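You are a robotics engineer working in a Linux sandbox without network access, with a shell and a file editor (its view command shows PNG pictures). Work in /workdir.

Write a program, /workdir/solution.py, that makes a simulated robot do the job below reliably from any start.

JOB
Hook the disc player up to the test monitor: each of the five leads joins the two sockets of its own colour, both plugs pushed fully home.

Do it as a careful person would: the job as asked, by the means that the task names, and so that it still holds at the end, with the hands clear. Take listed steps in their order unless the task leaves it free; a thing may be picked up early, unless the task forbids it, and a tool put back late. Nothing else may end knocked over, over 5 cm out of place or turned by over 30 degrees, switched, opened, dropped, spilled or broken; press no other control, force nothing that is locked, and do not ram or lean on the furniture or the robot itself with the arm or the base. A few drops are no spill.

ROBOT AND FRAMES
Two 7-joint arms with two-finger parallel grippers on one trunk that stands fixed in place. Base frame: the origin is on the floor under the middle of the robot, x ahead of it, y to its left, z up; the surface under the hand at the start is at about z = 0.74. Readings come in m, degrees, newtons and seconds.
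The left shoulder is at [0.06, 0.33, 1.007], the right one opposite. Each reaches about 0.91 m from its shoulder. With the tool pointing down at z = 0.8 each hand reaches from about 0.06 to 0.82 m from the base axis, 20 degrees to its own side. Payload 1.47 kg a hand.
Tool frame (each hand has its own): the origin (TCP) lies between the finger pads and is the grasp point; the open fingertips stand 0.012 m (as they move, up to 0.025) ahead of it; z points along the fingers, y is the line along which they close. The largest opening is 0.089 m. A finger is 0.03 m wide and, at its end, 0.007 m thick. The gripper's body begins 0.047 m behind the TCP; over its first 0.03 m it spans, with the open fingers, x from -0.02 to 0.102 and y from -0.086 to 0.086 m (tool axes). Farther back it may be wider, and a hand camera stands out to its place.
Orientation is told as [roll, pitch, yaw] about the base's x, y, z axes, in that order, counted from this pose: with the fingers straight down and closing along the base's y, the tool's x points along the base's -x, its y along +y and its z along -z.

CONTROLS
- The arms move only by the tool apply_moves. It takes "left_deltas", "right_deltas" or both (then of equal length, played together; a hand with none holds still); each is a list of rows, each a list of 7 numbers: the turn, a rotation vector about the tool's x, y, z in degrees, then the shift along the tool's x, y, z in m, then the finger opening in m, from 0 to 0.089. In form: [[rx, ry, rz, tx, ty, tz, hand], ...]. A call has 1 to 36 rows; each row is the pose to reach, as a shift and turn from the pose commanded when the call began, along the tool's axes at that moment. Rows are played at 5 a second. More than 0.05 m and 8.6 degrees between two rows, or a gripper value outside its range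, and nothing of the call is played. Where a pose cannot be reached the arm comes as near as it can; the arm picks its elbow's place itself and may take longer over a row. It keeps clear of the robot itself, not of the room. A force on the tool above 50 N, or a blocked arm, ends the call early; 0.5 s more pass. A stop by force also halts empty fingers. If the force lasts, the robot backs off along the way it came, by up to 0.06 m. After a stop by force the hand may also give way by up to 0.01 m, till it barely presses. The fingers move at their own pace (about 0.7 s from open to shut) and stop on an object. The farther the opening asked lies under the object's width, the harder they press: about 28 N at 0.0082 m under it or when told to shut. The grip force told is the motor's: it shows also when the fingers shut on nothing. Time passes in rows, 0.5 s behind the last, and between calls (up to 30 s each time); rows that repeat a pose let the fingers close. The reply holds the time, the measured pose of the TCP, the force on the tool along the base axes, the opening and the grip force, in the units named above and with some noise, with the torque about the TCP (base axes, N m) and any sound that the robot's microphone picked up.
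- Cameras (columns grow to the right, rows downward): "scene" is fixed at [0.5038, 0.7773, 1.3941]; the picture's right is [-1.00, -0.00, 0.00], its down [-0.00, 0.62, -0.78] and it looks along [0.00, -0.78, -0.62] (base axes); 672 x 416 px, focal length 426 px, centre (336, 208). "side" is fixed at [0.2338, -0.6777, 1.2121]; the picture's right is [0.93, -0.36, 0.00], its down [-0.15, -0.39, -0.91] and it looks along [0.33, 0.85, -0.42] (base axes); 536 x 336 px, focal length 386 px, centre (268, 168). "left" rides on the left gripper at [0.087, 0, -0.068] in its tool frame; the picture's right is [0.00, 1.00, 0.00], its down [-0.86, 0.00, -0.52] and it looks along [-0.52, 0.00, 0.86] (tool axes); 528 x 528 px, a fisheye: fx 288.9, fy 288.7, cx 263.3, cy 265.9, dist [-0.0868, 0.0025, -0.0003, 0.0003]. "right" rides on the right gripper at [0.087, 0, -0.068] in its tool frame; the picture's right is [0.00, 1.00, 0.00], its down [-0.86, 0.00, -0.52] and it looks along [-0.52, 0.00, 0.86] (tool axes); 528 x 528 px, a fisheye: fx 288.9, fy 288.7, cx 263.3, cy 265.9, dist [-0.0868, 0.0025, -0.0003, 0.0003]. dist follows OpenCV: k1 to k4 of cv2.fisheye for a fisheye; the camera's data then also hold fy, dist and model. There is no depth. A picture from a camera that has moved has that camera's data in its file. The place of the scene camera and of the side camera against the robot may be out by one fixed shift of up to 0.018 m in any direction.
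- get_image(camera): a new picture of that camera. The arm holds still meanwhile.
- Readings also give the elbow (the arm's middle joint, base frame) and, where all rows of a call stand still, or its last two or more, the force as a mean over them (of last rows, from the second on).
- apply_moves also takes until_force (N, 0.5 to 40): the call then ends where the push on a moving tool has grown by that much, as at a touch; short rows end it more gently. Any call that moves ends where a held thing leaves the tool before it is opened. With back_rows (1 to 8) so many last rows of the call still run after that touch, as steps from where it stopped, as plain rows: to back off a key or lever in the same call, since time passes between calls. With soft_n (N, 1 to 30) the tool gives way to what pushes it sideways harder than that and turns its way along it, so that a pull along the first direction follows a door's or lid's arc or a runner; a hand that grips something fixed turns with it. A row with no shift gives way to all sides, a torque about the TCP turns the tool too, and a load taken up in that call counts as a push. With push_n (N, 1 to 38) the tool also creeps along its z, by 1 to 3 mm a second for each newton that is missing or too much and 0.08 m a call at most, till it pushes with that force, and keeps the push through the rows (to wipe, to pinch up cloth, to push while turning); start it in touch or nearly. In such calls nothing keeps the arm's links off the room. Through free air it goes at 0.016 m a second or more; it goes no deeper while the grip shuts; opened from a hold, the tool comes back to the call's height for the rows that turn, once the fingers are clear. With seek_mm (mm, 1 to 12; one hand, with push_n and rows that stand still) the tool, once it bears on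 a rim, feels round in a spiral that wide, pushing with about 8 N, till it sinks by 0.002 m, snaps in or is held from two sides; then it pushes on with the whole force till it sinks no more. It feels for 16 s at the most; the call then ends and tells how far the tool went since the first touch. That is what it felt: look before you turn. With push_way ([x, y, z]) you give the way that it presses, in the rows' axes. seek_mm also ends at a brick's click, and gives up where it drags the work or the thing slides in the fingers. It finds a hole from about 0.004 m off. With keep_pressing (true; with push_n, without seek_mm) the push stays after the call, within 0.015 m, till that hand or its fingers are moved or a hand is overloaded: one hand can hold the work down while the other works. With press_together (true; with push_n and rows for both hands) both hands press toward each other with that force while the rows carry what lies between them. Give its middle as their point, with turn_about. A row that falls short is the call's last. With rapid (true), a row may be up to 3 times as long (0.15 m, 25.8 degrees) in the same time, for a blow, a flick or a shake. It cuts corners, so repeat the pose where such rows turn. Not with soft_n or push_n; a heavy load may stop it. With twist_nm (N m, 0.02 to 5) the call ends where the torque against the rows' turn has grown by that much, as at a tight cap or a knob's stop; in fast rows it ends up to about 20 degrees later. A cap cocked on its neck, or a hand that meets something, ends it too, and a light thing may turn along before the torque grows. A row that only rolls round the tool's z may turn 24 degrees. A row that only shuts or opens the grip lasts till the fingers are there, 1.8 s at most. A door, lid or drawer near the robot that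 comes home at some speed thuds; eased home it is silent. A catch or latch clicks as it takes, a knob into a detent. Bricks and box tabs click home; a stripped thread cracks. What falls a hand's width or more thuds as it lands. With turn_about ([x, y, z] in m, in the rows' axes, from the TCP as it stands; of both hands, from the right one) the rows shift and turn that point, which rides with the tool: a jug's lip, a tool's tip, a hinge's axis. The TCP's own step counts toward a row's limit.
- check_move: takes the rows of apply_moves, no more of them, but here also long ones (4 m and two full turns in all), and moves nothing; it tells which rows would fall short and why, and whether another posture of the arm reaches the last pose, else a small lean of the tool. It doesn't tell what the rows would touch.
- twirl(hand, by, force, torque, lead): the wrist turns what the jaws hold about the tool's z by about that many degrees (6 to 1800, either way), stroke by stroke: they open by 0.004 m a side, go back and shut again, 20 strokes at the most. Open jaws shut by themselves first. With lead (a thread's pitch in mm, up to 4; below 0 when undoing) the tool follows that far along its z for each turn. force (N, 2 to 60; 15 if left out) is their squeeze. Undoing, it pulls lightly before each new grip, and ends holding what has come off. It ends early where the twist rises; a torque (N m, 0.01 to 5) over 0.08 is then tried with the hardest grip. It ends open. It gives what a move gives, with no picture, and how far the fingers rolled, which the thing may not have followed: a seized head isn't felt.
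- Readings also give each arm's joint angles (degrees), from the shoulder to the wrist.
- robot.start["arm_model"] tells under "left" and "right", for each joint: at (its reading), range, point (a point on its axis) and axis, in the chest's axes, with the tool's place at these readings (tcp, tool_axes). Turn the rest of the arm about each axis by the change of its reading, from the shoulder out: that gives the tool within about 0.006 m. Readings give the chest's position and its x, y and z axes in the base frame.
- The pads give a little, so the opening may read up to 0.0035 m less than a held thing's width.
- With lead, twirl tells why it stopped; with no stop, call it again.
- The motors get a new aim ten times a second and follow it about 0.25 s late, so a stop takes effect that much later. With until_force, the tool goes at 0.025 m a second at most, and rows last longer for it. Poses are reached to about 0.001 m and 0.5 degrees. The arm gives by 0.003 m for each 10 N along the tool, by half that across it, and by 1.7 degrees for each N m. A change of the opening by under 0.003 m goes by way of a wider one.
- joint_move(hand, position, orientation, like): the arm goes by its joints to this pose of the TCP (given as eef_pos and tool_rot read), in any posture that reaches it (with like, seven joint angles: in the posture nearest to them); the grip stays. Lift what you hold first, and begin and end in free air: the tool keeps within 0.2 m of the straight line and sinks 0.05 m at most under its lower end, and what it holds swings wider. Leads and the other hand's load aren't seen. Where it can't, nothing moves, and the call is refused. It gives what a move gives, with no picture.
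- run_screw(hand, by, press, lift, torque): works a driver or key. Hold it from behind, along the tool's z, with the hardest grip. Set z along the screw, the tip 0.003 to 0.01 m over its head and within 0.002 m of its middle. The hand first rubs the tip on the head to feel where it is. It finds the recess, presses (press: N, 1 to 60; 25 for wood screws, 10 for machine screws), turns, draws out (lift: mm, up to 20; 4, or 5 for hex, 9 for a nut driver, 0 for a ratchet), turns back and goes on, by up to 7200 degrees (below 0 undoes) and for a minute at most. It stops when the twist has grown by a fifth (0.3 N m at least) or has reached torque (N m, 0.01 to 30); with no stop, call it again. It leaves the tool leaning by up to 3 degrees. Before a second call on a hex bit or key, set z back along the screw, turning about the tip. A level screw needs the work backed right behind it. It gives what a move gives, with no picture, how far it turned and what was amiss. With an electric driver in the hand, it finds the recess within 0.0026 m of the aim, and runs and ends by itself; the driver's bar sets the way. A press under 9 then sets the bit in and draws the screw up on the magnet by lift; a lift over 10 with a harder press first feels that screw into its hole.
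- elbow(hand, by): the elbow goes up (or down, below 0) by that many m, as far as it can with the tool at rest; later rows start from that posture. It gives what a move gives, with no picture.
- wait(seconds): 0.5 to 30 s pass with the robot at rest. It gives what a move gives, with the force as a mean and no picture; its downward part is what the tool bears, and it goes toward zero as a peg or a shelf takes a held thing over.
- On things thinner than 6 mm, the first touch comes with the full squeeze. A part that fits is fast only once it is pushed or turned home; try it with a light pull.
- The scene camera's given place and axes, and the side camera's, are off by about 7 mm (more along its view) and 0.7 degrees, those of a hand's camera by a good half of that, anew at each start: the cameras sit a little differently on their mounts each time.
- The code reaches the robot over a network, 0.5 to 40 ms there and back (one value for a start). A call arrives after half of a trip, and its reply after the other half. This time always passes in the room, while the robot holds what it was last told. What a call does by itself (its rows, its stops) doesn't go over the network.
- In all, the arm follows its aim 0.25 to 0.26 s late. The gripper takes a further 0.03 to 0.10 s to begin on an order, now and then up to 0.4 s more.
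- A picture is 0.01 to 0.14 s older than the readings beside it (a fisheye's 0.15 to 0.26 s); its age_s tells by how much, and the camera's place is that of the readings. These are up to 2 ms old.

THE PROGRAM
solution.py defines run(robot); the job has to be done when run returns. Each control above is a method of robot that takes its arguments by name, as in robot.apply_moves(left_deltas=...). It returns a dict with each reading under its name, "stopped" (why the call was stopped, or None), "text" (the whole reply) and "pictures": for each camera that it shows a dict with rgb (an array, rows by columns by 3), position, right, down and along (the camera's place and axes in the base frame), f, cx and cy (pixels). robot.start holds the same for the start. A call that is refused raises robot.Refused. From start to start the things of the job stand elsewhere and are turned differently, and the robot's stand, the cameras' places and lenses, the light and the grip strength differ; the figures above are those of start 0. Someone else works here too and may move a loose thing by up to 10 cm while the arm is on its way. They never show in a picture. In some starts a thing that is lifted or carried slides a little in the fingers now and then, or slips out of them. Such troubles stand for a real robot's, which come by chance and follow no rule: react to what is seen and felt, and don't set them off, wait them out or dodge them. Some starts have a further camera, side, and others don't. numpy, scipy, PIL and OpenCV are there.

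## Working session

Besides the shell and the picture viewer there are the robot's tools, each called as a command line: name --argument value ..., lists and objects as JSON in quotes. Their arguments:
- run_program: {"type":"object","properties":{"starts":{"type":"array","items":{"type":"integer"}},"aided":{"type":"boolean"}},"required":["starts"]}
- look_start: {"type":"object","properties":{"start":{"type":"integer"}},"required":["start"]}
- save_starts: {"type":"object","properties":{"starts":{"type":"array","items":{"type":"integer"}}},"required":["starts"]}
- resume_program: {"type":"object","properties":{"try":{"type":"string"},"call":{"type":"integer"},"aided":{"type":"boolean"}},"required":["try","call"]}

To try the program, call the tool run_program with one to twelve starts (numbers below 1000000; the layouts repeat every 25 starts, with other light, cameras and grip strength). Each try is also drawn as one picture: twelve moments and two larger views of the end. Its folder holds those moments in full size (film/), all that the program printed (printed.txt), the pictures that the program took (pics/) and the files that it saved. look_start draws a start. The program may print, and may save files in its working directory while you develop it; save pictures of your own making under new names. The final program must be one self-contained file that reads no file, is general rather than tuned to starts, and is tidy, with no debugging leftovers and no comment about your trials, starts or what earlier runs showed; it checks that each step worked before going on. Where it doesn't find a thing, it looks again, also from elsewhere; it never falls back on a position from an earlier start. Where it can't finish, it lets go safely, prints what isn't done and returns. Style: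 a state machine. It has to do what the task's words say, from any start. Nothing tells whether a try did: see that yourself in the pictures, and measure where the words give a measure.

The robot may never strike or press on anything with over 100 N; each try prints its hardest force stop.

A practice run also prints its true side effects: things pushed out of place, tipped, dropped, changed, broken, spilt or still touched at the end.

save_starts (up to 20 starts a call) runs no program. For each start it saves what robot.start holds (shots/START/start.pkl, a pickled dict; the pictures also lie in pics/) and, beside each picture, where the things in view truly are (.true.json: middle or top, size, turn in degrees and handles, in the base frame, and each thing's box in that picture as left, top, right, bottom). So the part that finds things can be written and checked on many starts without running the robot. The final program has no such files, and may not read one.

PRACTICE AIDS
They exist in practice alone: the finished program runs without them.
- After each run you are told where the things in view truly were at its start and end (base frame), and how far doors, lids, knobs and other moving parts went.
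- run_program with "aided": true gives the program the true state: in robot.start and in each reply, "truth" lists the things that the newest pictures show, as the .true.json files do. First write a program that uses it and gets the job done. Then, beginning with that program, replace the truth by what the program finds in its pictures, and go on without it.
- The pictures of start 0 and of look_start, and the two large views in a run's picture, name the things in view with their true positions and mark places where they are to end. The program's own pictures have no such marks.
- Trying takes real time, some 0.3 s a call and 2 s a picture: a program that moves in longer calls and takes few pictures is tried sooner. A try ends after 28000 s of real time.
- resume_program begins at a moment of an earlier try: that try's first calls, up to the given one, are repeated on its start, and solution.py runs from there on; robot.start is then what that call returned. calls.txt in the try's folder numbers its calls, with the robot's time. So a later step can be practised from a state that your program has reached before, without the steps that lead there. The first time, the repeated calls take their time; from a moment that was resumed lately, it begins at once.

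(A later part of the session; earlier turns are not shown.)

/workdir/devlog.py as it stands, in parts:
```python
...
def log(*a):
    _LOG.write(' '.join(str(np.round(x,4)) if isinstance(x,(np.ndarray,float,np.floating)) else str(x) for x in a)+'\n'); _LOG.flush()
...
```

```bash
cd /workdir && cat src/b_vision.py
```

```text
# ---------------------------------------------------------------- pictures

# Hue range, and the saturation on a lead's edge, in a picture whose bench is made grey.
PAINT = {"red": (-14, 12.5, 0.62), "orange": (12.5, 44, 0.62), "green": (85, 155, 0.27), "blue": (-165, -105, 0.34)}


class View:
    """A hand camera's picture, with the tool's pose and opening at that time."""

    def __init__(self, picture, tool, opening, mount):
        self.rgb = np.asarray(picture["rgb"])
        self.tool, self.opening = tool, opening
        self.focal = np.array([picture["f"], picture.get("fy", picture["f"])])
        self.centre = np.array([picture["cx"], picture["cy"]])
        self.dist = np.array(picture["dist"])
        self.given_at = np.array(picture["position"], float)
        given = np.array([picture["right"], picture["down"], picture["along"]], float).T
        self.given_axes = Rotation.from_matrix(given).as_matrix()
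        self.remount(mount)

    def remount(self, mount):
        """Correct the camera's given place by a shift and a turn in its own axes."""
        self.at = self.given_at + self.given_axes @ mount[:3]
        self.axes = self.given_axes @ Rotation.from_rotvec(mount[3:]).as_matrix()

    def _stretch(self, angle):
        return np.polyval(np.r_[self.dist[::-1], 1.0], angle * angle)

    def project(self, points):
        local = (np.asarray(points) - self.at) @ self.axes
        radius = np.hypot(local[..., 0], local[..., 1]) + 1e-12
        angle = np.minimum(np.arctan2(radius, local[..., 2]), 1.5)
        return local[..., :2] * (angle * self._stretch(angle) / radius)[..., None] * self.focal + self.centre

    def camera_rays(self, pixels):
        flat = (np.asarray(pixels) - self.centre) / self.focal
        radius = np.linalg.norm(flat, axis=-1) + 1e-12
        angle = radius
        for _ in range(12):
            angle = radius / self._stretch(angle)
        return np.concatenate([flat * (np.sin(angle) / radius)[..., None], np.cos(angle)[..., None]], -1)

    def sample(self, image, points, outside=0.0):
        """The image's values where these points show."""
        return self.sample_pixels(image, self.project(points), outside)

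    @staticmethod
    def sample_pixels(image, pixels, outside=0.0):
        return ndimage.map_coordinates(image, [pixels[..., 1], pixels[..., 0]], np.float32, order=1, cval=outside)

    def outline(self, *parts):
        """The mask of some convex bodies, each given by points."""
        mask = np.zeros(self.rgb.shape[:2], np.uint8)
        for points in parts:
            hull = cv2.convexHull(np.round(self.project(points) * 16).astype(np.int32))
            cv2.fillConvexPoly(mask, hull, 1, shift=4)
        return mask

    @cached_property
    def clear(self):
        """1 where the picture shows the room, 0 on the gripper and off the lens."""
        half, tip = self.opening / 2, finger_tip(self.opening)
        parts = []
        for sign in (1, -1):
            section = (((0, tip), (0.007, tip), (0, tip - 0.047), (0.007, tip - 0.047)),
                       ((0, tip - 0.018), (0.013, tip - 0.018), (0, tip - 0.05), (0.013, tip - 0.05)),
                       ((0.002, tip - 0.042), (0.016, tip - 0.042), (0.034, tip - 0.066), (0.002, tip - 0.08),
                        (0.05, tip - 0.08)))
            for shape in section:
                parts.append(self.tool.to_base([[x, sign * (half + y), z] for y, z in shape
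                                                for x in (-FINGER_HALF_WIDTH, FINGER_HALF_WIDTH)]))
        hidden = self.outline(*parts)
        rows, columns = np.indices(hidden.shape)
        hidden[np.hypot(columns - self.centre[0], rows - self.centre[1]) > 0.97 * self.focal[0]] = 1
        hidden[rows > self.centre[1] + 0.56 * self.focal[1]] = 1
        return 1 - cv2.dilate(hidden, np.ones((5, 5), np.uint8))

    @cached_property
    def bench_colour(self):
        height, width = self.rgb.shape[:2]
        patch = self.rgb[height // 8:height // 2:2, width // 5:4 * width // 5:2].reshape(-1, 3)
        return np.maximum(np.median(patch, axis=0), 10.0)

    @cached_property
    def tones(self):
        """Hue, saturation and brightness, all counted from the bench's colour."""
        even = cv2.GaussianBlur(self.rgb.astype(np.float32), (0, 0), 0.6) / self.bench_colour
        warm = even[..., 0] - (even[..., 1] + even[..., 2]) / 2
        yellow = (even[..., 1] - even[..., 2]) * 0.866
        bright = even.mean(axis=2)
        return np.degrees(np.arctan2(yellow, warm)), np.hypot(warm, yellow) / (bright + 0.05), bright

    @cached_property
    def paint(self):
        """For each colour, how much of each pixel has it: 0 to 1."""
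        hue, saturation, bright = self.tones
        lit = np.clip((bright - 0.12) / 0.08, 0, 1)
        maps = {colour: (hue > low) * (hue <= high) * lit * np.clip(saturation / edge - 0.5, 0, 1)
                for colour, (low, high, edge) in PAINT.items()}
        glare = min(1.7, float(np.mean(255.0 / self.bench_colour)))
        pale = (saturation < 0.5) & (hue > -25) & (hue < 60)
        shining = np.clip(2 * (bright - 1) / (glare - 1) - 0.5, 0, 1) * (saturation > 0.1)
        fringe = cv2.dilate((saturation > 0.6).astype(np.uint8), np.ones((5, 5), np.uint8))
        shaded = np.clip((saturation - 0.13) / 0.1, 0, 1) * np.clip((bright - 0.5) / 0.25, 0, 1) * (1 - fringe)
        maps["white"] = pale * np.maximum(shining, shaded)
        return {colour: amount.astype(np.float32) for colour, amount in maps.items()}

    @cached_property
    def value(self):
        return self.rgb.max(axis=2).astype(np.float32)

    def disc(self, unit, colour):
        """The mask of a socket's disc, with a margin."""
        return self.outline(unit.socket(colour) + circle(DISC_RADIUS + 0.002, np.arange(0, 360, 20), unit.frame[1]))

    def seated_plugs(self, unit, colours):
        """The mask of these plugs, sitting in the unit."""
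        return self.outline(*[plug_rings(unit.seat(colour), unit.inward, part)
                              for colour in colours for part in (BODY, BOOT)])


# ---------------------------------------------------------------- sockets

def circle(radius, angles, across):
    angles = np.radians(angles)
    return radius * (np.outer(np.cos(angles), across) + np.outer(np.sin(angles), UP))


def search_unit(view, near, reach, colours=None):
    """Look for a row of five sockets, each of another colour, within reach (x, y) of a place."""
    cell = 0.002
    xs = np.arange(-reach[0] - 0.03, reach[0] + 0.03, cell)
    ys = np.arange(-reach[1] - 0.07, reach[1] + 0.07, cell)
    grid = near + np.stack(np.meshgrid(xs, ys, [0.0], indexing="ij"), -1)
    inner = view.project(grid + circle(0.007, np.arange(0, 360, 45), heading(90)))
    outer = view.project(grid + circle(0.0145, [0, 40, 75, 105, 140, 180], heading(90)))
    dark = view.sample_pixels((view.tones[2] < 0.55).astype(np.float32), outer).mean(-1)
    discs = np.array([view.sample_pixels(view.paint[c] * view.clear, inner).mean(-1) * dark ** 2 for c in COLOURS])
    best = None
    for yaw in np.arange(-24, 25, 1.5):
        steps = np.outer(np.arange(-2, 3), heading(yaw + 90)[:2]) * SOCKET_PITCH / cell
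        slots = np.array([np.roll(discs, -np.round(step).astype(int), (1, 2)) for step in steps])
        if colours:
            total = sum(slots[i, COLOURS.index(c)] for i, c in enumerate(colours))
        else:
            total = np.minimum(slots.max(1).sum(0), slots.max(0).sum(0))
        total = ndimage.uniform_filter(total, 2) * (np.abs(grid[:, :, 0, :2] - near[:2]) <= reach).all(-1)
        i, j = np.unravel_index(total.argmax(), total.shape)
        if best is None or total[i, j] > best[0]:
            best = total[i, j], grid[i, j, 0], yaw, slots[:, :, i, j]
    score, centre, yaw, table = best
    if colours:
        return Unit(centre, yaw, colours) if score > 1.7 else None
    order = tuple(COLOURS[k] for k in table.argmax(1))
    return Unit(centre, yaw, order) if len(set(order)) == 5 and table.max(1).min() > 0.25 else None


def edges(view, image, lines):
    """Where the image steps from dark to bright along each line of points, and whether it clearly does."""
    profile = view.sample(image, lines)
    low, high = profile[..., :4].mean(-1), profile[..., -4:].mean(-1)
    part = np.clip(2 * (profile - low[..., None]) / np.maximum(high - low, 1)[..., None] - 0.5, 0, 1)
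    step = lines[..., 1, :] - lines[..., 0, :]
    return lines[..., -1, :] - (part.sum(-1, keepdims=True) - 0.5) * step, high > 1.45 * low + 6


def rim_rays(view, unit, slack, ignore=None):
    """Rays, in the camera's axes, to points on the rims of the sockets' discs, and whose they are."""
    across = unit.frame[1]
    usable = view.clear * (1 - cv2.dilate(view.seated_plugs(unit, unit.plugged), np.ones((7, 7), np.uint8)))
    usable = (usable if ignore is None else usable * (1 - ignore)).astype(np.float32)
    spokes = circle(1.0, np.arange(0, 360, 7.5), across)
    steps = np.arange(-slack, slack + 1e-6, 0.001)
    shifts = steps[:, None, None] * across + steps[None, :, None] * UP
    rims = unit.sockets[:, None] + shifts[:, :, None, None]
    inside = view.project(rims + (DISC_RADIUS - 0.002) * spokes[::3])
    outside = view.project(rims + (DISC_RADIUS + 0.002) * spokes[::3])
    level = np.log(view.value + 10)
    step = np.clip(view.sample_pixels(level, inside) - view.sample_pixels(level, outside), -0.7, 0.7)
    fit = (step * view.sample_pixels(usable, inside) * view.sample_pixels(usable, outside)).sum((2, 3))
    shift = shifts[np.unravel_index(ndimage.gaussian_filter(fit, 1.0).argmax(), fit.shape)]

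    radii = DISC_RADIUS + np.linspace(0.0035, -0.0035, 29)
    lines = unit.sockets[:, None, None] + shift + spokes[:, None] * radii[:, None]
    points, good = edges(view, view.value, lines)
    good &= view.sample(usable, lines).min(-1) > 0.99
    return view.camera_rays(view.project(points[good])), np.nonzero(good)[0]


def rim_errors(view, unit, rays, owners):
    """By how much the rays miss the rims, on the unit's panel."""
    rays = rays @ view.axes.T
    hits = view.at + rays * ((unit.centre - view.at) @ unit.inward / (rays @ unit.inward))[:, None]
    return np.linalg.norm(hits - unit.sockets[owners], axis=1) - DISC_RADIUS


def track_unit(view, unit, slack=0.008, ignore=None):
    """Bring the unit's place up to date from one picture.  False if it isn't where it was."""
    trial = Unit(unit.centre, unit.yaw, unit.colours, unit.has_screen, unit.plugged)
    start = np.r_[unit.centre[:2], unit.yaw]

    def errors(guess):
        trial.centre, trial.yaw = np.r_[guess[:2], unit.centre[2]], guess[2]
        return np.r_[rim_errors(view, trial, rays, owners) / 0.0003, (guess - start) / [0.01, 0.01, 1.0]]

    for reach in (slack, 0.002):
        rays, owners = rim_rays(view, trial, reach, ignore)
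        if len(owners) < 25:
            return False
        fit = least_squares(errors, np.r_[trial.centre[:2], trial.yaw], x_scale=[0.001, 0.001, 0.5], loss="soft_l1")
        close = np.abs(errors(fit.x)[:-3]) < 2.5
    seen = [i for i in range(5) if np.sum(close & (owners == i)) >= 8]
    if close.mean() < 0.7 or sum(disc_paint(view, trial, i, unit.colours[i]) > 0.2 for i in seen) < 2:
        return False
    unit.centre, unit.yaw = trial.centre, float(trial.yaw)
    return True


def finger_rays(views):
    """Rays, in the camera's axes, to the ends and the outer sides of the open fingers."""
    view, reach = views[0], np.linspace(-0.003, 0.003, 25)
    brightest = np.max([other.value * 128 / other.bench_colour.max() for other in views], axis=0)
    ends = [[(FINGER_HALF_WIDTH, sign * (OPEN_SIDE - inset), OPEN_END + step) for step in reach]
            for sign in (1, -1) for inset in (0.002, 0.003, 0.004)]
    sides = [[(FINGER_HALF_WIDTH, sign * (OPEN_SIDE + step), OPEN_END - inset) for step in reach]
             for sign in (1, -1) for inset in (0.004, 0.007, 0.010)]
    found = [edges(view, brightest, view.tool.to_base(lines)) for lines in (ends, sides)]
    return [view.camera_rays(view.project(points[good])) for points, good in found]


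def finger_errors(view, rays):
    """By how much these rays miss the fingers' ends and sides."""
    eye = view.tool.to_tool(view.at)
    ends, sides = (eye + way * (FINGER_HALF_WIDTH - eye[0]) / way[:, :1]
                   for way in (part @ view.axes.T @ view.tool.axes for part in rays))
    return np.r_[ends[:, 2] - OPEN_END, np.abs(sides[:, 1]) - OPEN_SIDE]


def fit_mount(views, unit, height=None):
    """Fit the camera's mount and the unit's place to several pictures.  Gives the mount, or None.

    Without a height for the sockets this is a first, rough fit.  With one, the open fingers count too.
    """
    def errors(guess):
        unit.centre, unit.yaw = np.r_[guess[6:8], height or guess[8]], float(guess[9])
        terms = [guess[:3] / 0.004, guess[3:6] / 0.007]
        for view, (rays, owners) in zip(views, rims):
            view.remount(guess[:6])
            terms.append(rim_errors(view, unit, rays, owners) / (0.003 * norm(view.at - unit.centre)))
        return np.concatenate(terms + ([finger_errors(views[0], fingers) / 0.0002] if height else []))

    guess = np.r_[np.zeros(6), unit.centre, unit.yaw]
    for slack in (0.004, 0.002, 0.002) if height else (0.014, 0.006, 0.002):
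        rims, fingers = [rim_rays(view, unit, slack) for view in views], finger_rays(views)
        guess = least_squares(errors, guess, x_scale=[0.001] * 3 + [0.003] * 3 + [0.001] * 3 + [0.5], loss="soft_l1").x
        misses = np.abs(errors(guess)[6:])
    log("calibrate", (guess * 1000).round(1).tolist(), (finger_errors(views[0], fingers) * 1000).round(1)[1::3].tolist(), [len(o) for _, o in rims], "fit", np.median(misses).round(2), np.mean(misses < 1.5).round(2))  #DEV
    enough = sum(len(owners) >= 40 for _, owners in rims) >= 3
    return guess[:6] if enough and np.mean(misses < 1.5) > 0.8 else None


def disc_paint(view, unit, index, colour):
    """How much of this colour a socket's disc shows."""
    ring = unit.sockets[index] + circle(0.0075, np.arange(0, 360, 20), unit.frame[1])
    return float(view.sample(view.paint[colour] * view.clear, ring).mean())


def read_row(views, unit):
    """Settle which five marks on the panel are the sockets, and their colours.  False if that is in doubt."""
    def worst_rim(trial):
        counts = np.zeros(5)
        for view in views:
            rays, owners = rim_rays(view, trial, 0.001)
            counts += np.bincount(owners[np.abs(rim_errors(view, trial, rays, owners)) < 0.0007], minlength=5)
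        log("rims", counts)  #DEV
        return counts.min()

    trials = [Unit(unit.centre + slot * SOCKET_PITCH * unit.frame[1], unit.yaw, ()) for slot in (-1, 0, 1)]
    counts = [worst_rim(trial) for trial in trials]
    unit.centre = trials[int(np.argmax(counts))].centre
    table = np.array([[max(disc_paint(view, unit, index, colour) for view in views) for colour in COLOURS]
                      for index in range(5)])
    chosen = linear_sum_assignment(-table)
    unit.colours = tuple(COLOURS[k] for k in chosen[1])
    log("row", unit.colours, table[chosen].round(2))  #DEV
    return max(counts) >= 60 and np.sum(table[chosen] > 0.5) >= 4


# ---------------------------------------------------------------- leads

def patch(along, across):
    """A grid of points in the frame of a plug or a cable, given in millimetres."""
    return np.array([[s, v] for s in along for v in across]) * 0.001


def laid_out(points, at, yaw):
    return np.asarray(at)[..., None, :] + points @ np.array([heading(yaw), heading(yaw + 90)])


class BenchMap:
    """The bench from above, a cell to the millimetre, drawn from the nearest of some pictures."""
    CELL = 0.001

    def __init__(self, views, units, bench, low, high):
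        self.bench, self.low = bench, np.array(low[:2], float)
        xs, ys = (np.arange(low[k], high[k], self.CELL) for k in (0, 1))
        self.points = np.stack(np.meshgrid(xs, ys, [bench + 0.004], indexing="ij"), -1)[:, :, 0]
        shape = self.points.shape[:2]
        self.paint = {colour: np.zeros(shape, np.float32) for colour in COLOURS}
        self.overhead = np.zeros(shape, bool)  # where a plugged cable may hang in the air
        taken = np.zeros(shape, bool)
        nearest = np.full(shape, np.inf)
        for view in views:
            pixels = view.project(self.points)
            distance = np.linalg.norm(self.points - view.at, axis=-1)
            use = (view.sample_pixels(self.bench_shown(view, units), pixels) > 0.99) & (distance < nearest)
            nearest[use] = distance[use]
            for colour in COLOURS:
                self.paint[colour][use] = view.sample_pixels(view.paint[colour], pixels[use])
            self.overhead[use] = self.under_cables(view, units, self.points[use])
            _, saturation, bright = view.tones
            taken[use] = view.sample_pixels((saturation > 0.2) | (bright < 0.3), pixels[use]) > 0.5
        self.seen = np.isfinite(nearest)
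        taken = ndimage.binary_closing(taken | (self.paint["white"] > 0.5), iterations=2)
        self.bulky = self.distance_to(self.distance_to(~taken) > 0.017) < 0.027
        self.mask = {colour: self.without_specks((self.paint[colour] > 0.5) & ~self.bulky) for colour in COLOURS}

    @staticmethod
    def bench_shown(view, units):
        shown = view.clear.copy()
        for unit in units:
            shown &= 1 - view.seated_plugs(unit, unit.plugged)
            for box in unit.boxes:
                for left in np.linspace(*box[1], 10, endpoint=False):
                    slab = (box[0], (left, left + np.ptp(box[1]) / 10), box[2])
                    shown &= 1 - view.outline(unit.centre + corners(slab) @ unit.frame)
        return shown

    @staticmethod
    def under_cables(view, units, points):
        """Which of these places have a plugged cable over them, at any height that the picture allows."""
        under = np.zeros(len(points), bool)
        for unit in units:
            for colour in unit.plugged:
                near = np.linalg.norm(points - unit.seat(colour), axis=1) < 0.12
                for height in np.arange(0, SOCKET_HEIGHT, 0.003):
                    under[near] |= view.sample(view.paint[colour], points[near] + height * UP) > 0.5
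        return under

    @staticmethod
    def without_specks(mask, least=25):
        labels, _ = ndimage.label(mask, np.ones((3, 3)))
        return mask & (np.bincount(labels.ravel())[labels] >= least)

    def distance_to(self, mask):
        return np.minimum(cv2.distanceTransform((~mask).astype(np.uint8), cv2.DIST_L2, 5), 1000) * self.CELL

    def sample(self, image, points, outside=0.0):
        cells = (np.asarray(points)[..., :2] - self.low) / self.CELL
        return ndimage.map_coordinates(image, [cells[..., 0], cells[..., 1]], np.float32, order=1, cval=outside)

    def lead(self, colour, near=None):
        """Where this lead lies: the long marks of its colour, and any that reaches a given place."""
        mask = self.mask[colour]
        labels = ndimage.label(self.distance_to(mask) < 0.012)[0] * mask
        sizes = np.bincount(labels[mask & (self.distance_to(self.bulky) > 0.03)], minlength=labels.max() + 1)
        keep = sizes > 0.3 * sizes.max()
        if near is not None:
            keep[labels[mask][np.linalg.norm(self.points[mask] - near, axis=1) < 0.015]] = True
        return keep[labels]

    def others(self, colour):
        """Where the other leads lie."""
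        return np.any([mask for name, mask in self.mask.items() if name != colour], axis=0)

    def find_plugs(self, colour):
        """Loose plugs of this colour, the surest first."""
        body = patch(range(-13, 9, 3), (-4, -2, 0, 2, 4))
        boot = patch(range(-29, -16, 2), (-1, 0, 1))
        beside = np.r_[patch(range(-12, 9, 4), (-13, -11, 11, 13)), patch(range(-32, -20, 2), (-9, -7, 7, 9))]
        ahead = patch(range(17, 28, 2), (-4, -2, 0, 2, 4))
        paint = self.paint[colour]
        crowd = np.maximum(paint, np.float32(0.5) * ~self.seen)
        spots = self.points[::2, ::2][self.distance_to(~self.mask[colour])[::2, ::2] >= 0.004]
        if not len(spots):
            return []
        yaws = np.arange(-180, 180, 6)
        scores = np.zeros((len(spots), len(yaws)))
        for k, yaw in enumerate(yaws):
            inside, tail, front = (self.sample(paint, laid_out(part, spots, yaw)).mean(1)
                                   for part in (body, boot, ahead))
            flank = self.sample(crowd, laid_out(beside, spots, yaw), 1.0).mean(1)
            scores[:, k] = 0.7 * inside + 0.3 * tail - 0.8 * flank - 0.5 * front - 0.5 * (tail < 0.3)
        plugs = []
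        while scores.max() > 0.6:
            i, k = np.unravel_index(scores.argmax(), scores.shape)
            plug = Plug(colour, np.r_[spots[i, :2], self.bench + PLUG_RADIUS], float(yaws[k]), float(scores[i, k]))
            apart = np.abs((spots - spots[i]) @ np.array([heading(plug.yaw), heading(plug.yaw + 90)]).T)
            scores[(apart[:, 0] < 0.032) & (apart[:, 1] < 0.011)] = 0
            if self.has_cable(plug):
                plugs.append(plug)
        return plugs

    def has_cable(self, plug):
        """Whether a thin line of the plug's colour goes on from its back, or under a unit."""
        fan = np.array([heading(plug.yaw + 180 + turn) for turn in np.arange(-45, 46, 1.5)])
        arcs = plug.at + np.arange(0.030, 0.075, 0.005)[:, None, None] * fan
        filled = (self.sample(self.mask[plug.colour], arcs) > 0.5).mean(1)
        hidden = self.sample(self.seen, arcs[:, len(fan) // 2]) < 0.5
        return np.mean((filled > 0) & (filled < 0.3) | hidden) > 0.55


def fit_plug(view, colour, place, count, pull=None, ignore=None):
    """Match a plug's outline to the picture.

    place(values) gives the plug's middle and axis for so many values, which start at 0 and are
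    scaled like millimetres.  Gives the values, and how well the outline fits: up to 1.
    """
    zoom = 3
    at, axis = place(np.zeros(count))
    around = view.project(plug_rings(at, axis, ((-0.05, 0.018), (0.03, 0.018))))
    low, high = np.floor(around.min(0)), np.ceil(around.max(0))
    columns, rows = (low[k] + np.arange(int(high[k] - low[k]) * zoom) / zoom for k in (0, 1))
    pixels = np.stack(np.meshgrid(columns, rows), -1)
    paint = view.sample_pixels(view.paint[colour], pixels)
    counts = view.sample_pixels(np.ones_like(view.value) if ignore is None else 1.0 - ignore, pixels)
    vote = (2 * paint - 1) * counts

    def outline(values):
        mask = np.zeros(paint.shape, np.uint8)
        for part in (BODY, BOOT, STUB):
            points = (view.project(plug_rings(*place(values), part)) - low) * zoom
            cv2.fillConvexPoly(mask, cv2.convexHull(np.round(points * 16).astype(np.int32)), 255, cv2.LINE_AA, 4)
        return mask * np.float32(1 / 255)

    area = max(float((outline(np.zeros(count)) * counts).sum()), 1.0)

    def cost(values):
        return -float((outline(values) * vote).sum()) / area + (0 if pull is None else np.sum(pull * values ** 2))

    values = np.zeros(count)
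    for size in (2.5, 0.8):
        simplex = values + np.vstack([np.zeros(count), size * np.eye(count)])
        values = minimize(cost, values, method="Nelder-Mead",
                          options={"initial_simplex": simplex, "xatol": 0.05, "fatol": 1e-4}).x
    mask = outline(values) * counts
    return values, float((mask * paint).sum() / max(mask.sum(), 1.0))


def refine_plug(view, plug):
    """A loose plug's exact place, from a picture taken close by."""
    def place(values):
        return plug.at + np.r_[values[:2] * 0.001, 0.0], heading(plug.yaw + 2 * values[2])

    values, score = fit_plug(view, plug.colour, place, 3)
    at, axis = place(values)
    return Plug(plug.colour, at, yaw_of(axis), score)


def fit_seated_plug(view, unit, colour):
    """How far the plug stands out beyond its seat, or None if the picture doesn't tell."""
    def place(values):
        at = unit.seat(colour) - values[0] * 0.001 * unit.inward + values[1] * 0.001 * unit.frame[1]
        return at, heading(unit.yaw + 2 * values[2])

    ignore = view.disc(unit, colour) | (1 - view.clear)
    values, score = fit_plug(view, colour, place, 3, np.array([0, 0.002, 0.002]), ignore)
    log("seated", colour, values.round(2), round(score, 2))  #DEV
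    return values[0] * 0.001 if score > 0.75 and abs(values[1]) < 3 else None


def socket_is_empty(view, unit, colour):
    """Whether the part of the disc's rim shows that a plug would hide."""
    spokes = circle(1.0, np.arange(0, 360, 10), unit.frame[1])
    inside, outside = (unit.socket(colour) + (DISC_RADIUS + step) * spokes for step in (-0.0025, 0.003))
    plug = view.seated_plugs(unit, [colour]) * view.clear
    hidden = (view.sample(plug, inside) > 0.99) & (view.sample(plug, outside) > 0.99)
    shows = view.sample(view.value, inside[hidden]) > 1.45 * view.sample(view.value, outside[hidden]) + 6
    log("empty?", colour, int(shows.sum()), len(shows))  #DEV
    return len(shows) >= 3 and shows.mean() > 0.7
```

```bash
cd /workdir && cat devlog.py dev.py lg.py t18.py sh.py x3.py; ls runs
```

```text
import pickle as _pk, time as _tm
_LOG=open('log.txt','w'); _T0=_tm.time()
def log(*a):
    _LOG.write(' '.join(str(np.round(x,4)) if isinstance(x,(np.ndarray,float,np.floating)) else str(x) for x in a)+'\n'); _LOG.flush()
class _Spy:
    def __init__(s,robot): s.r=robot; s.start=robot.start; s.Refused=robot.Refused; s.n=0; s.calls=0; s.truth=None
    def __getattr__(s,k):
        f=getattr(s.r,k)
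        def g(**kw):
            r=f(**kw); s.calls+=1
            if k=='get_image': s.truth=r.get('truth'); return r
            hs=[h for h in HANDS if h+'_deltas' in kw or kw.get('hand')==h]
            ex=[l for l in r['text'].split('\n') if not l.startswith(('left_','right_','time','chest','left joints','right joints'))]
            log('   #%d t=%.1f'%(s.calls,r['time']),k[:5],{a:b for a,b in kw.items() if not a.endswith('deltas')} or '',*['%s n%d %s %s F%s w%.4f'%(h[0],len(kw.get(h+'_deltas',[])),r[h+'_eef_pos'],r[h+'_tool_rot'],r.get(h+'_mean force',r[h+'_force']),r[h+'_width']) for h in hs],ex or '')
            return r
        return g
_look=Rig.look; _init=Rig.__init__
def _newinit(s,robot): _init(s,_Spy(robot))
def _newlook(s,hand):
    v=_look(s,hand); R=s.robot
    d=dict(hand=hand,picture=dict(rgb=cv2.imencode('.png',v.rgb)[1],f=v.focal[0],fy=v.focal[1],cx=v.centre[0],cy=v.centre[1],dist=v.dist,position=v.given_at,right=v.given_axes[:,0],down=v.given_axes[:,1],along=v.given_axes[:,2]),tool=(v.tool.at,*v.tool.angles),opening=v.opening,mount=s.mount[hand],truth=R.truth,units=[(u.centre,u.yaw,u.colours,u.has_screen,set(u.plugged)) for u in getattr(s,'dev_units',{}).values()])
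    _pk.dump(d,open('v%03d.pkl'%R.n,'wb')); log('   #%d VIEW'%R.calls,R.n,hand,'real %.0f'%(_tm.time()-_T0)); v.number=R.n; R.n+=1
    return v
Rig.__init__=_newinit; Rig.look=_newlook

import sys as _sys
def _traced(name,tag):
    f=getattr(Job,name)
    def g(s,*a):
        fr=_sys._getframe(1); k=fr.f_code.co_name
        if k!='lay_down': log(tag,'%s+%d'%(k,fr.f_lineno-fr.f_code.co_firstlineno))
        return f(s,*a)
    setattr(Job,name,g)
_traced('give_up_grip','GIVE UP'); _traced('back_out','BACK OUT')
_CAP=2600
_plan=Job.plan
def _capped(s):
    if _tm.time()-_T0>_CAP or s.rig.reading['time']>900:
        print('DEV CAP'); return State.DONE
    return _plan(s)
Job.plan=_capped
_run=Job.run
def _guarded(s):
    try: _run(s)
    except Exception:
        import traceback; log(traceback.format_exc()); print(traceback.format_exc())
    print('sim',s.rig.reading['time'],'real',round(_tm.time()-_T0),dict((k.name,v) for k,v in s.rounds.items()))
Job.run=_guarded
import glob,pickle,json,sys,time
src=''.join(open(f).read() for f in sorted(glob.glob('/workdir/src/*.py')))
def log(*a): print(*a)
exec(compile(src,'all','exec'))
from mont import mont
def pview(f,mount=np.zeros(6),w=0.089):
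    r=pickle.load(open(f,'rb')); h=list(r['pictures'])[0]
    v=View(r['pictures'][h],Pose.from_axes(*r['tool'][h]),w,mount); v.rep=r; return v
BGR={'red':(0,0,255),'orange':(0,140,255),'green':(0,200,0),'blue':(255,60,0),'white':(255,255,255)}
def drawmap(m,plugs=()):
    im=np.zeros(m.seen.shape+(3,),np.uint8); im[m.seen]=70; im[m.bulky]=(110,40,110)
    for c in COLOURS: im[m.mask[c]]=BGR[c]
    for p in plugs:
        a=((p.at[:2]-m.low)/m.CELL)[::-1]; b=a+35*p.axis[:2][::-1]
        cv2.line(im,tuple(a.astype(int)),tuple(b.astype(int)),(0,255,255),1); cv2.circle(im,tuple(a.astype(int)),20,(0,255,255),1)
    return im[::-1,::-1].copy()
def lv(f,mount=None):
    d=pickle.load(open(f,'rb')); p=dict(d['picture']); p['rgb']=cv2.imdecode(p['rgb'],1)
    v=View(p,Pose(*d['tool']),d['opening'],d['mount'] if mount is None else mount); v.truth=d['truth']; v.hand=d['hand']
    v.units=[Unit(*u) for u in d['units']]; return v
def sheet(d,idx,cols=4,scale=1.0,out='v/a.png'):
    ims=[]
    for i in idx:
        v=lv(f'{d}/v{i:03d}.pkl'); im=cv2.resize(v.rgb[::-1,::-1,::-1],None,fx=scale,fy=scale,interpolation=cv2.INTER_AREA if scale<1 else cv2.INTER_CUBIC).copy(); cv2.putText(im,f'{i}{v.hand[0]}',(5,25),0,0.8,(0,255,255),2); ims.append(im)
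    cv2.imwrite(out,mont(ims,cols))
import sys,glob,re
d=sorted(glob.glob('runs/'+sys.argv[1]))[-1]
out=[];cur='';n=0
for l in open(d+'/log.txt'):
    l=l.rstrip()
    if 'VIEW' in l: n=int(l.split()[2]); continue
    if l.startswith('   #'):
        call=l.split()[0]
        if 'stopped' in l and 'as much as was asked' not in l: cur+=' !STOP('+call+')'
        m=re.search(r"heard: ([a-z ]*)",l)
        if m and m.group(1)!='snap': cur+=' ('+m.group(1)+')'
        continue
    f=lambda s:' '.join('%.3f'%float(x) if abs(float(x))<1 else '%.0f'%float(x) for x in re.findall(r'-?\d+\.?\d*(?:e[-+]\d+)?',s))
    if l.startswith('STEP'):
        p=l.split(); print(cur); cur=f'{call} v{n} {p[1]} {p[2][0]} '+f(' '.join(p[3:]).split('Plug')[0])+(' CABLE' if 'cable' in l else '')+(' TO '+f(l.split('array')[1].split('score')[0]) if 'Plug' in l else '')
    elif l.startswith('plugs'):
        if not l.endswith('missing 0'): cur+=' miss'+l.split()[-1]+f'@v{n}'
    elif l.startswith('pushed'): cur+=' d%.0f'%float(l.split('[')[1].split()[0])
    elif l.startswith('seated'): cur+=' seat '+l.split('[')[1].split()[0]+'/'+l.split()[-1]
    elif l.startswith('room'): cur+=' '+l.replace('np.float64','').replace('room ','').replace(' ','').replace('0.0','')
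    elif l.startswith('unit ['): cur+=f' v{n}'
    elif l.startswith(('GIVE','BACK','unit not','unit moved','Trace','NOTE')): cur+=f' <{l[:100]} {call} v{n}>'
    elif l.startswith('STATE'):
        s=l.split()[1]
        if s in('LAY_DOWN','RESEAT','CHECK','TIP_UNIT'): cur+=' '+s
print(cur)
# planner on saved lookouts: t18.py run:view ...
from dev import *
import dev
dev.log=lambda *a:None
ims=[]
for a in sys.argv[1:]:
    r,n=a.split(':'); n=n.split('-'); d=glob.glob('runs/'+r)[-1]
    idx=range(int(n[0])-1,int(n[-1])+1)
    vs=[lv(f'{d}/v{i:03d}.pkl') for i in idx]; U=dict(zip(HANDS,vs[-1].units)); mid=np.mean([u.centre for u in U.values()],0)
    t=time.time(); m=BenchMap(vs,U.values(),mid[2]-SOCKET_HEIGHT,mid-[0.45,0.56,0],mid+[0.14,0.56,0])
    P={c:m.find_plugs(c)[:sum(c not in u.plugged for u in U.values())] for c in COLOURS if any(c not in u.plugged for u in U.values())}
    t1=time.time(); pl=Planner(m,U,P,[]); s=pl.next_step()
    print(a,'%.1f %.1f'%(t1-t,time.time()-t1),' '.join(e.colour[0]+e.hand[0]+'?'*(e.plug is None)+'C'*bool(pl.cornered(e))+'H'*(not pl.plug_in(e))+'!'*pl.would_cover(e) for e in sorted(pl.ends,key=pl.rank)),'=>',s and (s.colour,s.hand,'cable'*s.by_cable,'UNDER'*s.under_unit))
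    im=drawmap(m,[p for c in P for p in P[c]]); im[m.overhead[::-1,::-1]&~np.any(list(m.mask.values()),0)[::-1,::-1]]=(130,130,0)
    px=lambda p:tuple((np.array(m.seen.shape)-1-(p[:2]-m.low)/m.CELL)[::-1].astype(int))
    if s:
        cv2.circle(im,px(s.at),12,(255,0,255),3)
        if s.to: cv2.arrowedLine(im,px(s.at),px(s.to.at),(255,0,255),2); cv2.line(im,px(s.to.at),px(s.to.at+0.04*heading(s.to.yaw)),(255,255,0),2)
    im=cv2.resize(im[40:520,60:-60],None,fx=0.5,fy=0.5,interpolation=cv2.INTER_AREA); cv2.putText(im,a,(5,20),0,0.6,(0,255,255),2); ims.append(im)
cv2.imwrite('v/a.png',mont(ims,3))
from dev import *
d=glob.glob('runs/'+sys.argv[1])[-1]
sheet(d,eval('list(np.r_[%s])'%sys.argv[2]),int(sys.argv[3]) if len(sys.argv)>3 else 4,float(sys.argv[4]) if len(sys.argv)>4 else 0.8)

def run(robot):
    rig=Rig(robot); hand='left'; side=1; rig.asked={'left':WIDE_OPEN,'right':0.0}
    rig.mount['left']=np.array([0.0023, -0.00209, -0.00158, -0.00556, 0.00376, 0.00122])
    unit=Unit(np.array([0.68971, 0.17407, 0.77224]),10.086577808249686,('orange', 'white', 'red', 'blue', 'green')); rig.dev_units={'left':unit}
    job=Job(robot); job.rig=rig; job.units={'left':unit}
    def rel(p): return ((rig.pose(hand).to_base(p)-edge)@unit.frame.T*1000).round(1)
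    toe=(0,side*OPEN_SIDE,finger_tip(WIDE_OPEN)); first=True
    def state():
        t=[(t['centre'],t['tilt'],t['yaw']) for t in robot.get_image(camera='scene')['truth'] if t['name']=='disc player']
        return rel(toe),(rig.force(hand)@unit.frame.T).round(1),t
    for roll,z,push in ((42,0,4),(35,0,4),(28,0,5),(35,0.036,8)):
        edge=unit.centre+0.035*unit.frame[1]-SOCKET_HEIGHT*UP+(0.0 if z else 0.04)*unit.frame[1]-(0.018 if z else 0)*unit.frame[1]
        pose=Pose(np.zeros(3),unit.yaw+side*90,0,-side*roll).placed(toe,edge-0.013*unit.inward+z*UP)
        rig.move(hand,*(job.way(hand,pose.shifted(0.03*UP)) if first else [pose.shifted(0.03*UP)])); first=False
        rig.move(hand,pose.shifted(0.005*UP),step=0.005,until_force=4); print('roll',roll,rel(toe),rig.force(hand))
        if not z:
            rig.shift(hand,-0.01*UP,step=0.001,until_force=3); rig.shift(hand,-0.0007*UP,hold=3); print(' rest',rel(toe),rig.force(hand))
        for k in range(9):
            rig.shift(hand,0.002*unit.inward,step=0.001,hold=2)
            if rig.force(hand)@unit.inward<-3.5: break
        print(' fwd',*state()); way=(unit.inward@rig.pose(hand).axes).tolist()
        for k in range(3):
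            rig.shift(hand,0.005*UP,step=0.001,hold=2,push_n=push,push_way=way); print(' up',*state())
        rig.look(hand)
        rig.shift(hand,-0.013*UP-0.002*unit.inward,step=0.002); rig.shift(hand,-0.015*unit.inward+0.002*UP,step=0.004)
003_start0
004_start0
005_start0
006_start102
006_start103
006_start106
006_start110
006_start111
006_start112
006_start114
006_start116
006_start118
006_start119
006_start121
006_start124
007_start21
007_start24
007_start3
008_start1
008_start10
009_start25
009_start27
009_start30
009_start36
009_start39
009_start42
010_start25
011_start25
012_start18
012_start21
012_start24
012_start3
012_start36
012_start39
013_start24
014_start24
```

```bash
cd /workdir && sed -i "s/'!'\*pl.would_cover(e)/'!'*int(pl.would_cover(e))/" t18.py && python3 lg.py 012_start3 | cut -c1-260 && python3 lg.py 012_start24 | cut -c1-200 | head -20 && python3 t18.py 012_start3:13 012_start24:13 012_start21:13
```

```text
#19 v13 orange r 0.618 -0.034 0.747 -108 0.000 0.000 (25,(012),()) v15 d8 seat -1.34/0.96 miss1@v18 miss1@v20 miss1@v22
#49 v22 blue r 0.686 -0.244 0.747 -84 0.000 0.000 (25,(012),()) v24 d7 seat -1.09/0.96 miss1@v27 miss1@v29 miss1@v31
#79 v31 green r 0.542 -0.112 0.747 -90 0.000 10 (25,(012),()) v33 d0 d8 seat -1.09/0.97 miss1@v36 miss1@v38 miss1@v40
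#110 v40 white r 0.470 -0.254 0.747 -96 8 10 (25,(033),()) v42 d9 seat -0.75/0.97 miss1@v45 miss1@v47 miss1@v49
#141 v49 blue l 0.632 0.320 0.747 60 0.000 -0.000 (25,(012),()) v51 d7 seat -0.78/0.95 miss1@v54 miss1@v56 miss1@v58
#171 v58 white l 0.526 0.348 0.747 72 0.000 -0.000 (25,(046),()) v60 d8 seat -0.56/0.96 miss1@v63 miss1@v65 miss1@v67
#201 v67 green l 0.544 0.416 0.747 84 0.000 -0.000 (25,(012),()) v69 d-1 d-0 <NOTE sought [9.0612 4.8699 0.6271] #219 v69> d9 <NOTE no snap [-1.66  2.54 -7.51] #225 v69> <BACK OUT insert+12 #225 v69> LAY_DOWN miss1@v71
#234 v73 green l 0.679 0.331 0.747 0.000 0.000 -0.000 <GIVE UP take_plug+23 #237 v74>
#240 v76 red r 0.523 -0.231 0.747 -78 0.000 0.000 (25,(012),()) v78 d8 seat -0.77/0.96
#264 v81 green l 0.679 0.327 0.747 0.000 0.000 -0.000 <GIVE UP take_plug+23 #267 v82>
#270 v84 red l 0.429 0.285 0.747 96 0.000 -0.000 (25,(012),()) v86 d8 seat -0.87/0.97 miss1@v89 CHECK seat -1.91/0.95 seat -0.45/0.97 seat 0.9/0.96 seat -1.12/0.96 seat -0.71/0.97 seat -0.09/0.96 seat -0.84/0.96 seat -1.14/0.95 miss1@v95 CHECK seat -1.47/0.95 

#19 v13 blue r 0.647 -0.057 0.744 257 0.000 0.000 CABLE TO 0.462 -0.211 -103 LAY_DOWN TIP_UNIT <NOTE lifted [-4.95 -0.2  -3.08] #35 v14> LAY_DOWN TIP_UNIT <NOTE lifted [ 0.01 -0.02  0.08] #50 v18> LAY
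#68 v28 blue l 0.656 0.145 0.744 62 0.000 0.000 CABLE TO 0.601 0.239 94 LAY_DOWN
#83 v31 blue r 0.573 -0.104 0.744 258 0.000 0.000 CABLE TO 0.389 -0.257 -102 LAY_DOWN TIP_UNIT <NOTE lifted [-5.05  0.41 -3.09] #99 v32> LAY_DOWN TIP_UNIT <NOTE lifted [-5.13  0.11 -3.02] #114 v36> LA
#133 v46 blue l 0.643 0.127 0.744 64 0.000 0.000 CABLE TO 0.600 0.226 92 LAY_DOWN miss1@v49 miss1@v51 miss1@v53
#154 v53 blue r 0.557 0.030 0.744 248 0.000 0.000 CABLE TO 0.361 -0.110 -112 LAY_DOWN TIP_UNIT <NOTE lifted [-5.67 -0.37 -3.83] #171 v54> LAY_DOWN TIP_UNIT <NOTE lifted [-2.82 -0.89 -2.23] #186 v58> L
#205 v68 blue r 0.510 -0.060 0.744 284 0.000 0.000 CABLE TO 0.317 -0.202 -76 <GIVE UP take_cable+11 #209 v69> miss1@v71 miss1@v73 miss1@v75
#218 v75 green r 0.603 -0.286 0.747 -90 0.000 0.000 (25,(012),()) v77 d-2 d5 seat -1.33/0.97 miss1@v80
#247 v82 blue l 0.616 0.200 0.744 34 0.000 0.000 CABLE TO 0.590 0.252 81 LAY_DOWN miss1@v85
#264 v87 blue r 0.517 -0.111 0.747 -84 0.000 0.000 (25,(046),()) v89 d6 seat -2.07/0.96 miss1@v92
#291 v94 blue l 0.632 0.106 0.744 90 0.000 0.000 CABLE TO 0.529 0.012 90 LAY_DOWN miss2@v97 miss1@v99 miss1@v101
#311 v101 blue l 0.639 0.138 0.744 79 0.000 0.000 CABLE TO 0.603 0.147 87 LAY_DOWN miss1@v104 miss1@v106 miss1@v108
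#332 v108 blue l 0.630 0.080 0.744 90 0.000 0.000 CABLE TO 0.531 -0.018 90 LAY_DOWN miss1@v111 miss1@v113 miss1@v115
#353 v115 blue l 0.625 0.060 0.744 89 0.000 0.000 CABLE TO 0.525 -0.038 89 LAY_DOWN miss1@v118 miss2@v120 miss2@v122
#374 v122 blue l 0.623 0.034 0.744 84 0.000 0.000 CABLE TO 0.525 -0.067 84 LAY_DOWN miss1@v125 miss1@v127 miss1@v129
#395 v129 blue l 0.620 0.009 0.744 92 0.000 0.000 CABLE TO 0.523 -0.091 92 LAY_DOWN
#410 v132 orange r 0.534 -0.266 0.747 -90 0.000 0.000 (25,(012),()) v134 d6 seat -0.18/0.96
#434 v137 orange l 0.588 0.270 0.747 66 0.000 -0.000 (25,(012),()) v139 d6 seat -0.37/0.96
#458 v142 white l 0.490 0.326 0.747 90 0.000 -0.000 (25,(012),()) v144 d7 seat -0.98/0.97
#483 v147 white r 0.520 -0.222 0.747 -72 0.000 0.000 (25,(012),()) v149 d8 seat -0.26/0.97
012_start3:13 2.7 1.0 olCH or br! bl! gr! gl!! wr wl! rr!! rl!! => ('orange', 'right', '', '')Traceback (most recent call last):
  File "/workdir/t18.py", line 13, in <module>
    print(a,'%.1f %.1f'%(t1-t,time.time()-t1),' '.join(e.colour[0]+e.hand[0]+'?'*(e.plug is None)+'C'*bool(pl.cornered(e))+'H'*(not pl.plug_in(e))+'!'*int(pl.would_cover(e)) for e in sorted(pl.ends,key=pl.rank)),'=>',s and (s.colour,s.hand,'cable'*s.by_cable,'UNDER'*s.under_unit))
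                                                                                                                                                                                                                                                                   ~~~~~~~^~~~~~~~~~~~~
TypeError: can't multiply sequence by non-int of type 'numpy.bool'
```

```bash
cd /workdir && sed -i "s/'UNDER'\*s.under_unit/'UNDER'*bool(s.under_unit)/" t18.py && python3 t18.py 012_start3:13 012_start24:13 012_start21:13
```

```text
012_start3:13 2.6 1.0 olCH or br! bl! gr! gl!! wr wl! rr!! rl!! => ('orange', 'right', '', '')
012_start24:13 2.6 0.6 blCH!! br gr! gl! or! ol wl wr rr!! rl => ('blue', 'right', 'cable', 'UNDER')
012_start21:13 2.4 0.8 brCH bl! gr gl! ol or wr wl! rr! rl!! => ('blue', 'left', 'cable', 'UNDER')
```

View /workdir/v/a.png

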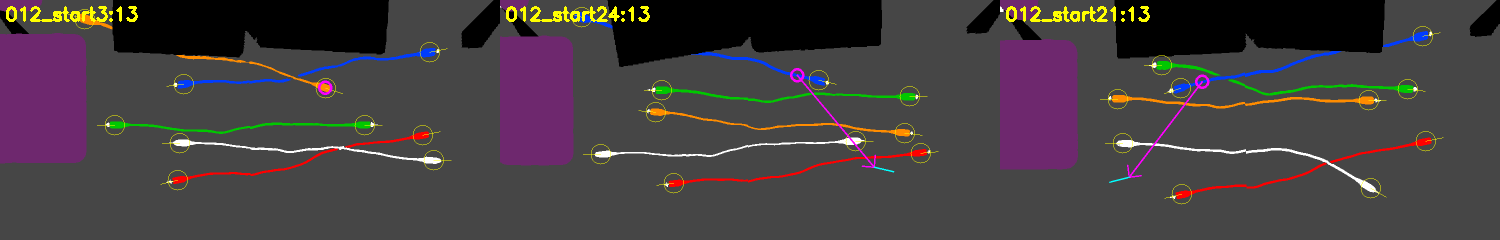

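```bash
cd /workdir && python3 t18.py 012_start24:28 012_start24:46 012_start24:49-53 012_start3:18-22 012_start3:45-49 012_start3:63-67; grep -n "plugs" runs/012_start24/log.txt | head -3 | cut -c1-600
```

```text
012_start24:28 3.1 0.5 br bl! gr gl!! or ol! wl! wr rr!! rl! => ('blue', 'right', '', '')
012_start24:46 3.0 0.5 brH bl! gr gl!! or ol! wl! wrH rr!! rl! => ('green', 'right', '', '')
012_start24:49-53 4.3 0.8 gr! gl! blCH!! br or! ol?H wl wr! rr!! rl! => ('blue', 'right', 'cable', 'UNDER')
012_start3:18-22 4.9 1.0 ol?CH br bl! gr gl!! wr wl! rr! rl!! => ('blue', 'right', '', '')
012_start3:45-49 6.8 0.7 ol?CH bl gl!! wl rr rl => ('blue', 'left', '', '')
012_start3:63-67 5.8 0.4 ol?CH gl rr rl => ('green', 'left', '', '')
38:plugs [('r', [0.431, 0.19], 96.0, 0.99), ('r', [0.493, -0.306], -84.0, 0.99), ('o', [0.531, -0.272], -96.0, 0.98), ('o', [0.575, 0.226], 84.0, 0.98), ('g', [0.617, 0.214], 90.0, 1.0), ('g', [0.605, -0.282], -90.0, 1.0), ('b', [0.637, -0.1], -102.0, 0.97), ('b', [0.765, 0.378], 72.0, 0.95), ('w', [0.489, 0.336], 90.0, 0.98), ('w', [0.515, -0.174], -90.0, 0.96)] missing 0
92:plugs [('r', [0.431, 0.19], 96.0, 0.99), ('r', [0.493, -0.306], -84.0, 0.99), ('o', [0.533, -0.272], -90.0, 0.99), ('o', [0.573, 0.226], 84.0, 0.97), ('g', [0.605, -0.282], -90.0, 1.0), ('g', [0.617, 0.216], 90.0, 0.99), ('b', [0.565, -0.152], -102.0, 0.99), ('w', [0.515, -0.172], -90.0, 0.99), ('w', [0.489, 0.336], 90.0, 0.97)] missing 1
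96:plugs [('r', [0.491, -0.304], -84.0, 1.0), ('r', [0.431, 0.19], 96.0, 0.99), ('o', [0.531, -0.27], -96.0, 0.99), ('o', [0.575, 0.226], 84.0, 0.97), ('g', [0.617, 0.214], 90.0, 1.0), ('g', [0.605, -0.282], -90.0, 0.99), ('b', [0.565, -0.148], -102.0, 0.96), ('b', [0.677, 0.198], 72.0, 0.65), ('w', [0.489, 0.336], 90.0, 0.99), ('w', [0.515, -0.172], -90.0, 0.94)] missing 1
```

View /workdir/v/a.png

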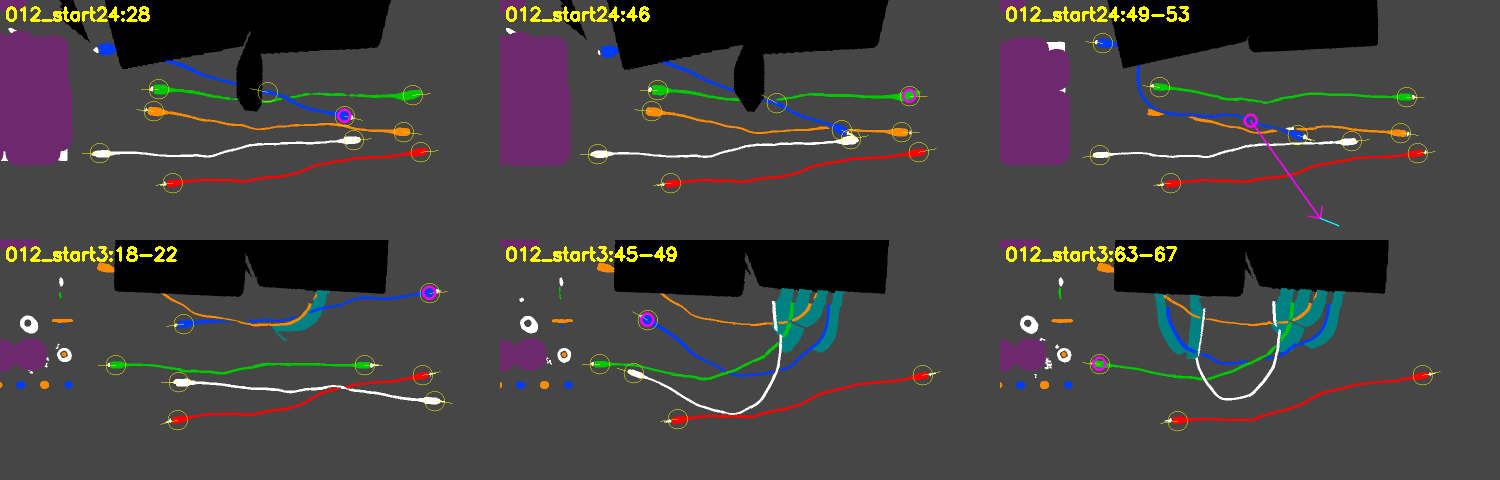

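```bash
cd /workdir && python3 - <<'E'
import re,glob
for d in ['012_start36','012_start39','012_start3']:
    L=open(f'runs/{d}/log.txt').read().split('\n'); on=False; cur=''
    print(d)
    for l in L:
        if l.startswith('STEP'): name=' '.join(l.split()[1:3])
        if l.startswith('aimed'): on=True; cur=name; x0=None; continue
        if on and l.startswith('STATE'): on=False; print(cur)
        if on and l.startswith('   #') and ' n' in l:
            m=re.search(r'n\d+ \[([^\]]*)\] \[([^\]]*)\] F\[([^\]]*)\]',l)
            p=[float(x) for x in m.group(1).split(',')]; F=[float(x) for x in m.group(3).split(',')]
            if x0 is None: x0=p[0]
            cur+=' |%.0f F%.0f,%.0f%s'%((p[0]-x0)*1000,-F[0],F[2],'S' if 'snap' in l else '')
        if on and l.startswith('pushed'): cur+=' d%.0f'%float(l.split('[')[1].split()[0])
        if on and l.startswith('home'): cur+=' H%.1f'%(float(l.split()[1])*1000)
        if on and l.startswith('NOTE'): cur+=' '+l[5:12]
    print(cur) if on else None
E
```

```text
012_start36
blue right |0 F-0,1 d8 |0 F7,1 |4 F8,3S |5 F15,5 H13.1
orange left |0 F6,0 d9 |3 F8,2 |6 F11,2S |7 F16,5 H15.3
orange right |0 F5,1 d8 |2 F10,4 |6 F8,1S |6 F11,2 H14.3
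red right |0 F0,-1 d8 |1 F8,0 |4 F8,1S |6 F11,2 H13.4
white right |0 F5,0 d9 |2 F11,0 |6 F9,2S |6 F14,3 H14.7
red left |0 F0,-0 d7 |1 F8,3 |5 F8,2S |6 F18,8 H12.7
white left |0 F-0,-0 d9 |0 F8,2 |5 F9,2S |5 F11,3 H14.7
blue left |0 F-2,-1 d8 |1 F10,0 |5 F8,2S |6 F10,1 H13.9
green right |0 F7,1 d8 |2 F10,3 |6 F10,3S |6 F14,3 H13.4
green left |0 F-1,-1 d8 |0 F8,3 |4 F9,2S |7 F11,4 H14.6
012_start39
blue right |0 F1,-1 d0 |0 F2,-0 d0 |0 F7,0 sought  |-0 F2,-1 d0 |-30 F1,0
orange left |0 F1,-1 d7 |1 F9,2 |6 F9,4S |6 F13,4 H12.2
green right |0 F-1,-1 d3 |1 F-0,0 d4 |2 F10,5 |5 F8,3S |6 F14,5 H8.7
blue right |0 F-1,-1 d6 |0 F7,0 |4 F8,0S |5 F9,2 H10.9
orange right |0 F1,0 d-1 |10 F-4,-3 d9 |10 F8,3 |12 F9,2S |13 F12,3 H11.4
white right |0 F-1,-1 d7 |1 F8,3 |4 F10,3S |6 F8,2 H12.7
white left |0 F0,0 d7 |1 F11,3 |4 F8,1S |5 F13,5 H12.3
red right |0 F1,0 d-2 |1 F2,1 d-1 |9 F5,0 sought  d6 |9 F10,3 |13 F8,2S |14 F16,6 H11.1
green left |0 F0,0 d-1 |9 F7,-1 d7 |12 F8,-2 |15 F8,-2 |19 F8,-1 |24 F7,-1 |24 F6,-1 |24 F2,-1 no snap |-27 F-1,0
blue left |0 F0,-3 d5 |0 F9,1 |5 F8,1S |8 F12,1 H12.9
green left |0 F1,-0 d1 |0 F0,-0 d1 |3 F7,0 sought  |9 F10,2 d10 |14 F11,2 |17 F9,1 |21 F10,1 |23 F17,2 |23 F4,-1 |22 F2,-1 no snap |-32 F-1,0
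green left |0 F0,-0 d1 |0 F1,-0 d1 |0 F7,0 sought  |0 F2,0 d1 |-31 F0,-1
green left |0 F-2,-2 d5 |1 F10,3 |5 F9,4S |5 F16,7 H9.6
red left |0 F0,-0 d6 |1 F10,1 |5 F8,1S |5 F17,5 H10.8
012_start3
orange right |0 F1,-0 d8 |0 F7,2 |5 F8,2S |5 F14,4 H13.6
blue right |0 F-1,-0 d7 |-0 F7,2 |4 F8,1S |5 F10,2 H12.5
green right |0 F3,1 d0 |8 F9,2 d8 |12 F10,2S |13 F14,5 H12.6
white right |0 F7,1 d9 |3 F8,0 |6 F12,2S |6 F15,4 H14.3
blue left |0 F1,0 d7 |1 F9,4 |5 F9,3S |5 F16,4 H12.4
white left |0 F2,-0 d8 |2 F10,4 |6 F10,3S |6 F16,7 H14.1
green left |0 F2,1 d-1 |1 F-0,0 d-0 |11 F5,-2 sought  d9 |15 F3,-7 |20 F4,-8 |23 F4,-6 |26 F6,-6 |26 F2,-8 |25 F2,-8 no snap |17 F-3,-9
red right |0 F-0,-0 d8 |0 F6,1 |4 F7,2S |5 F12,2 H12.9
red left |0 F-0,0 d8 |1 F9,4 |5 F8,4S |6 F11,4 H13.4
```

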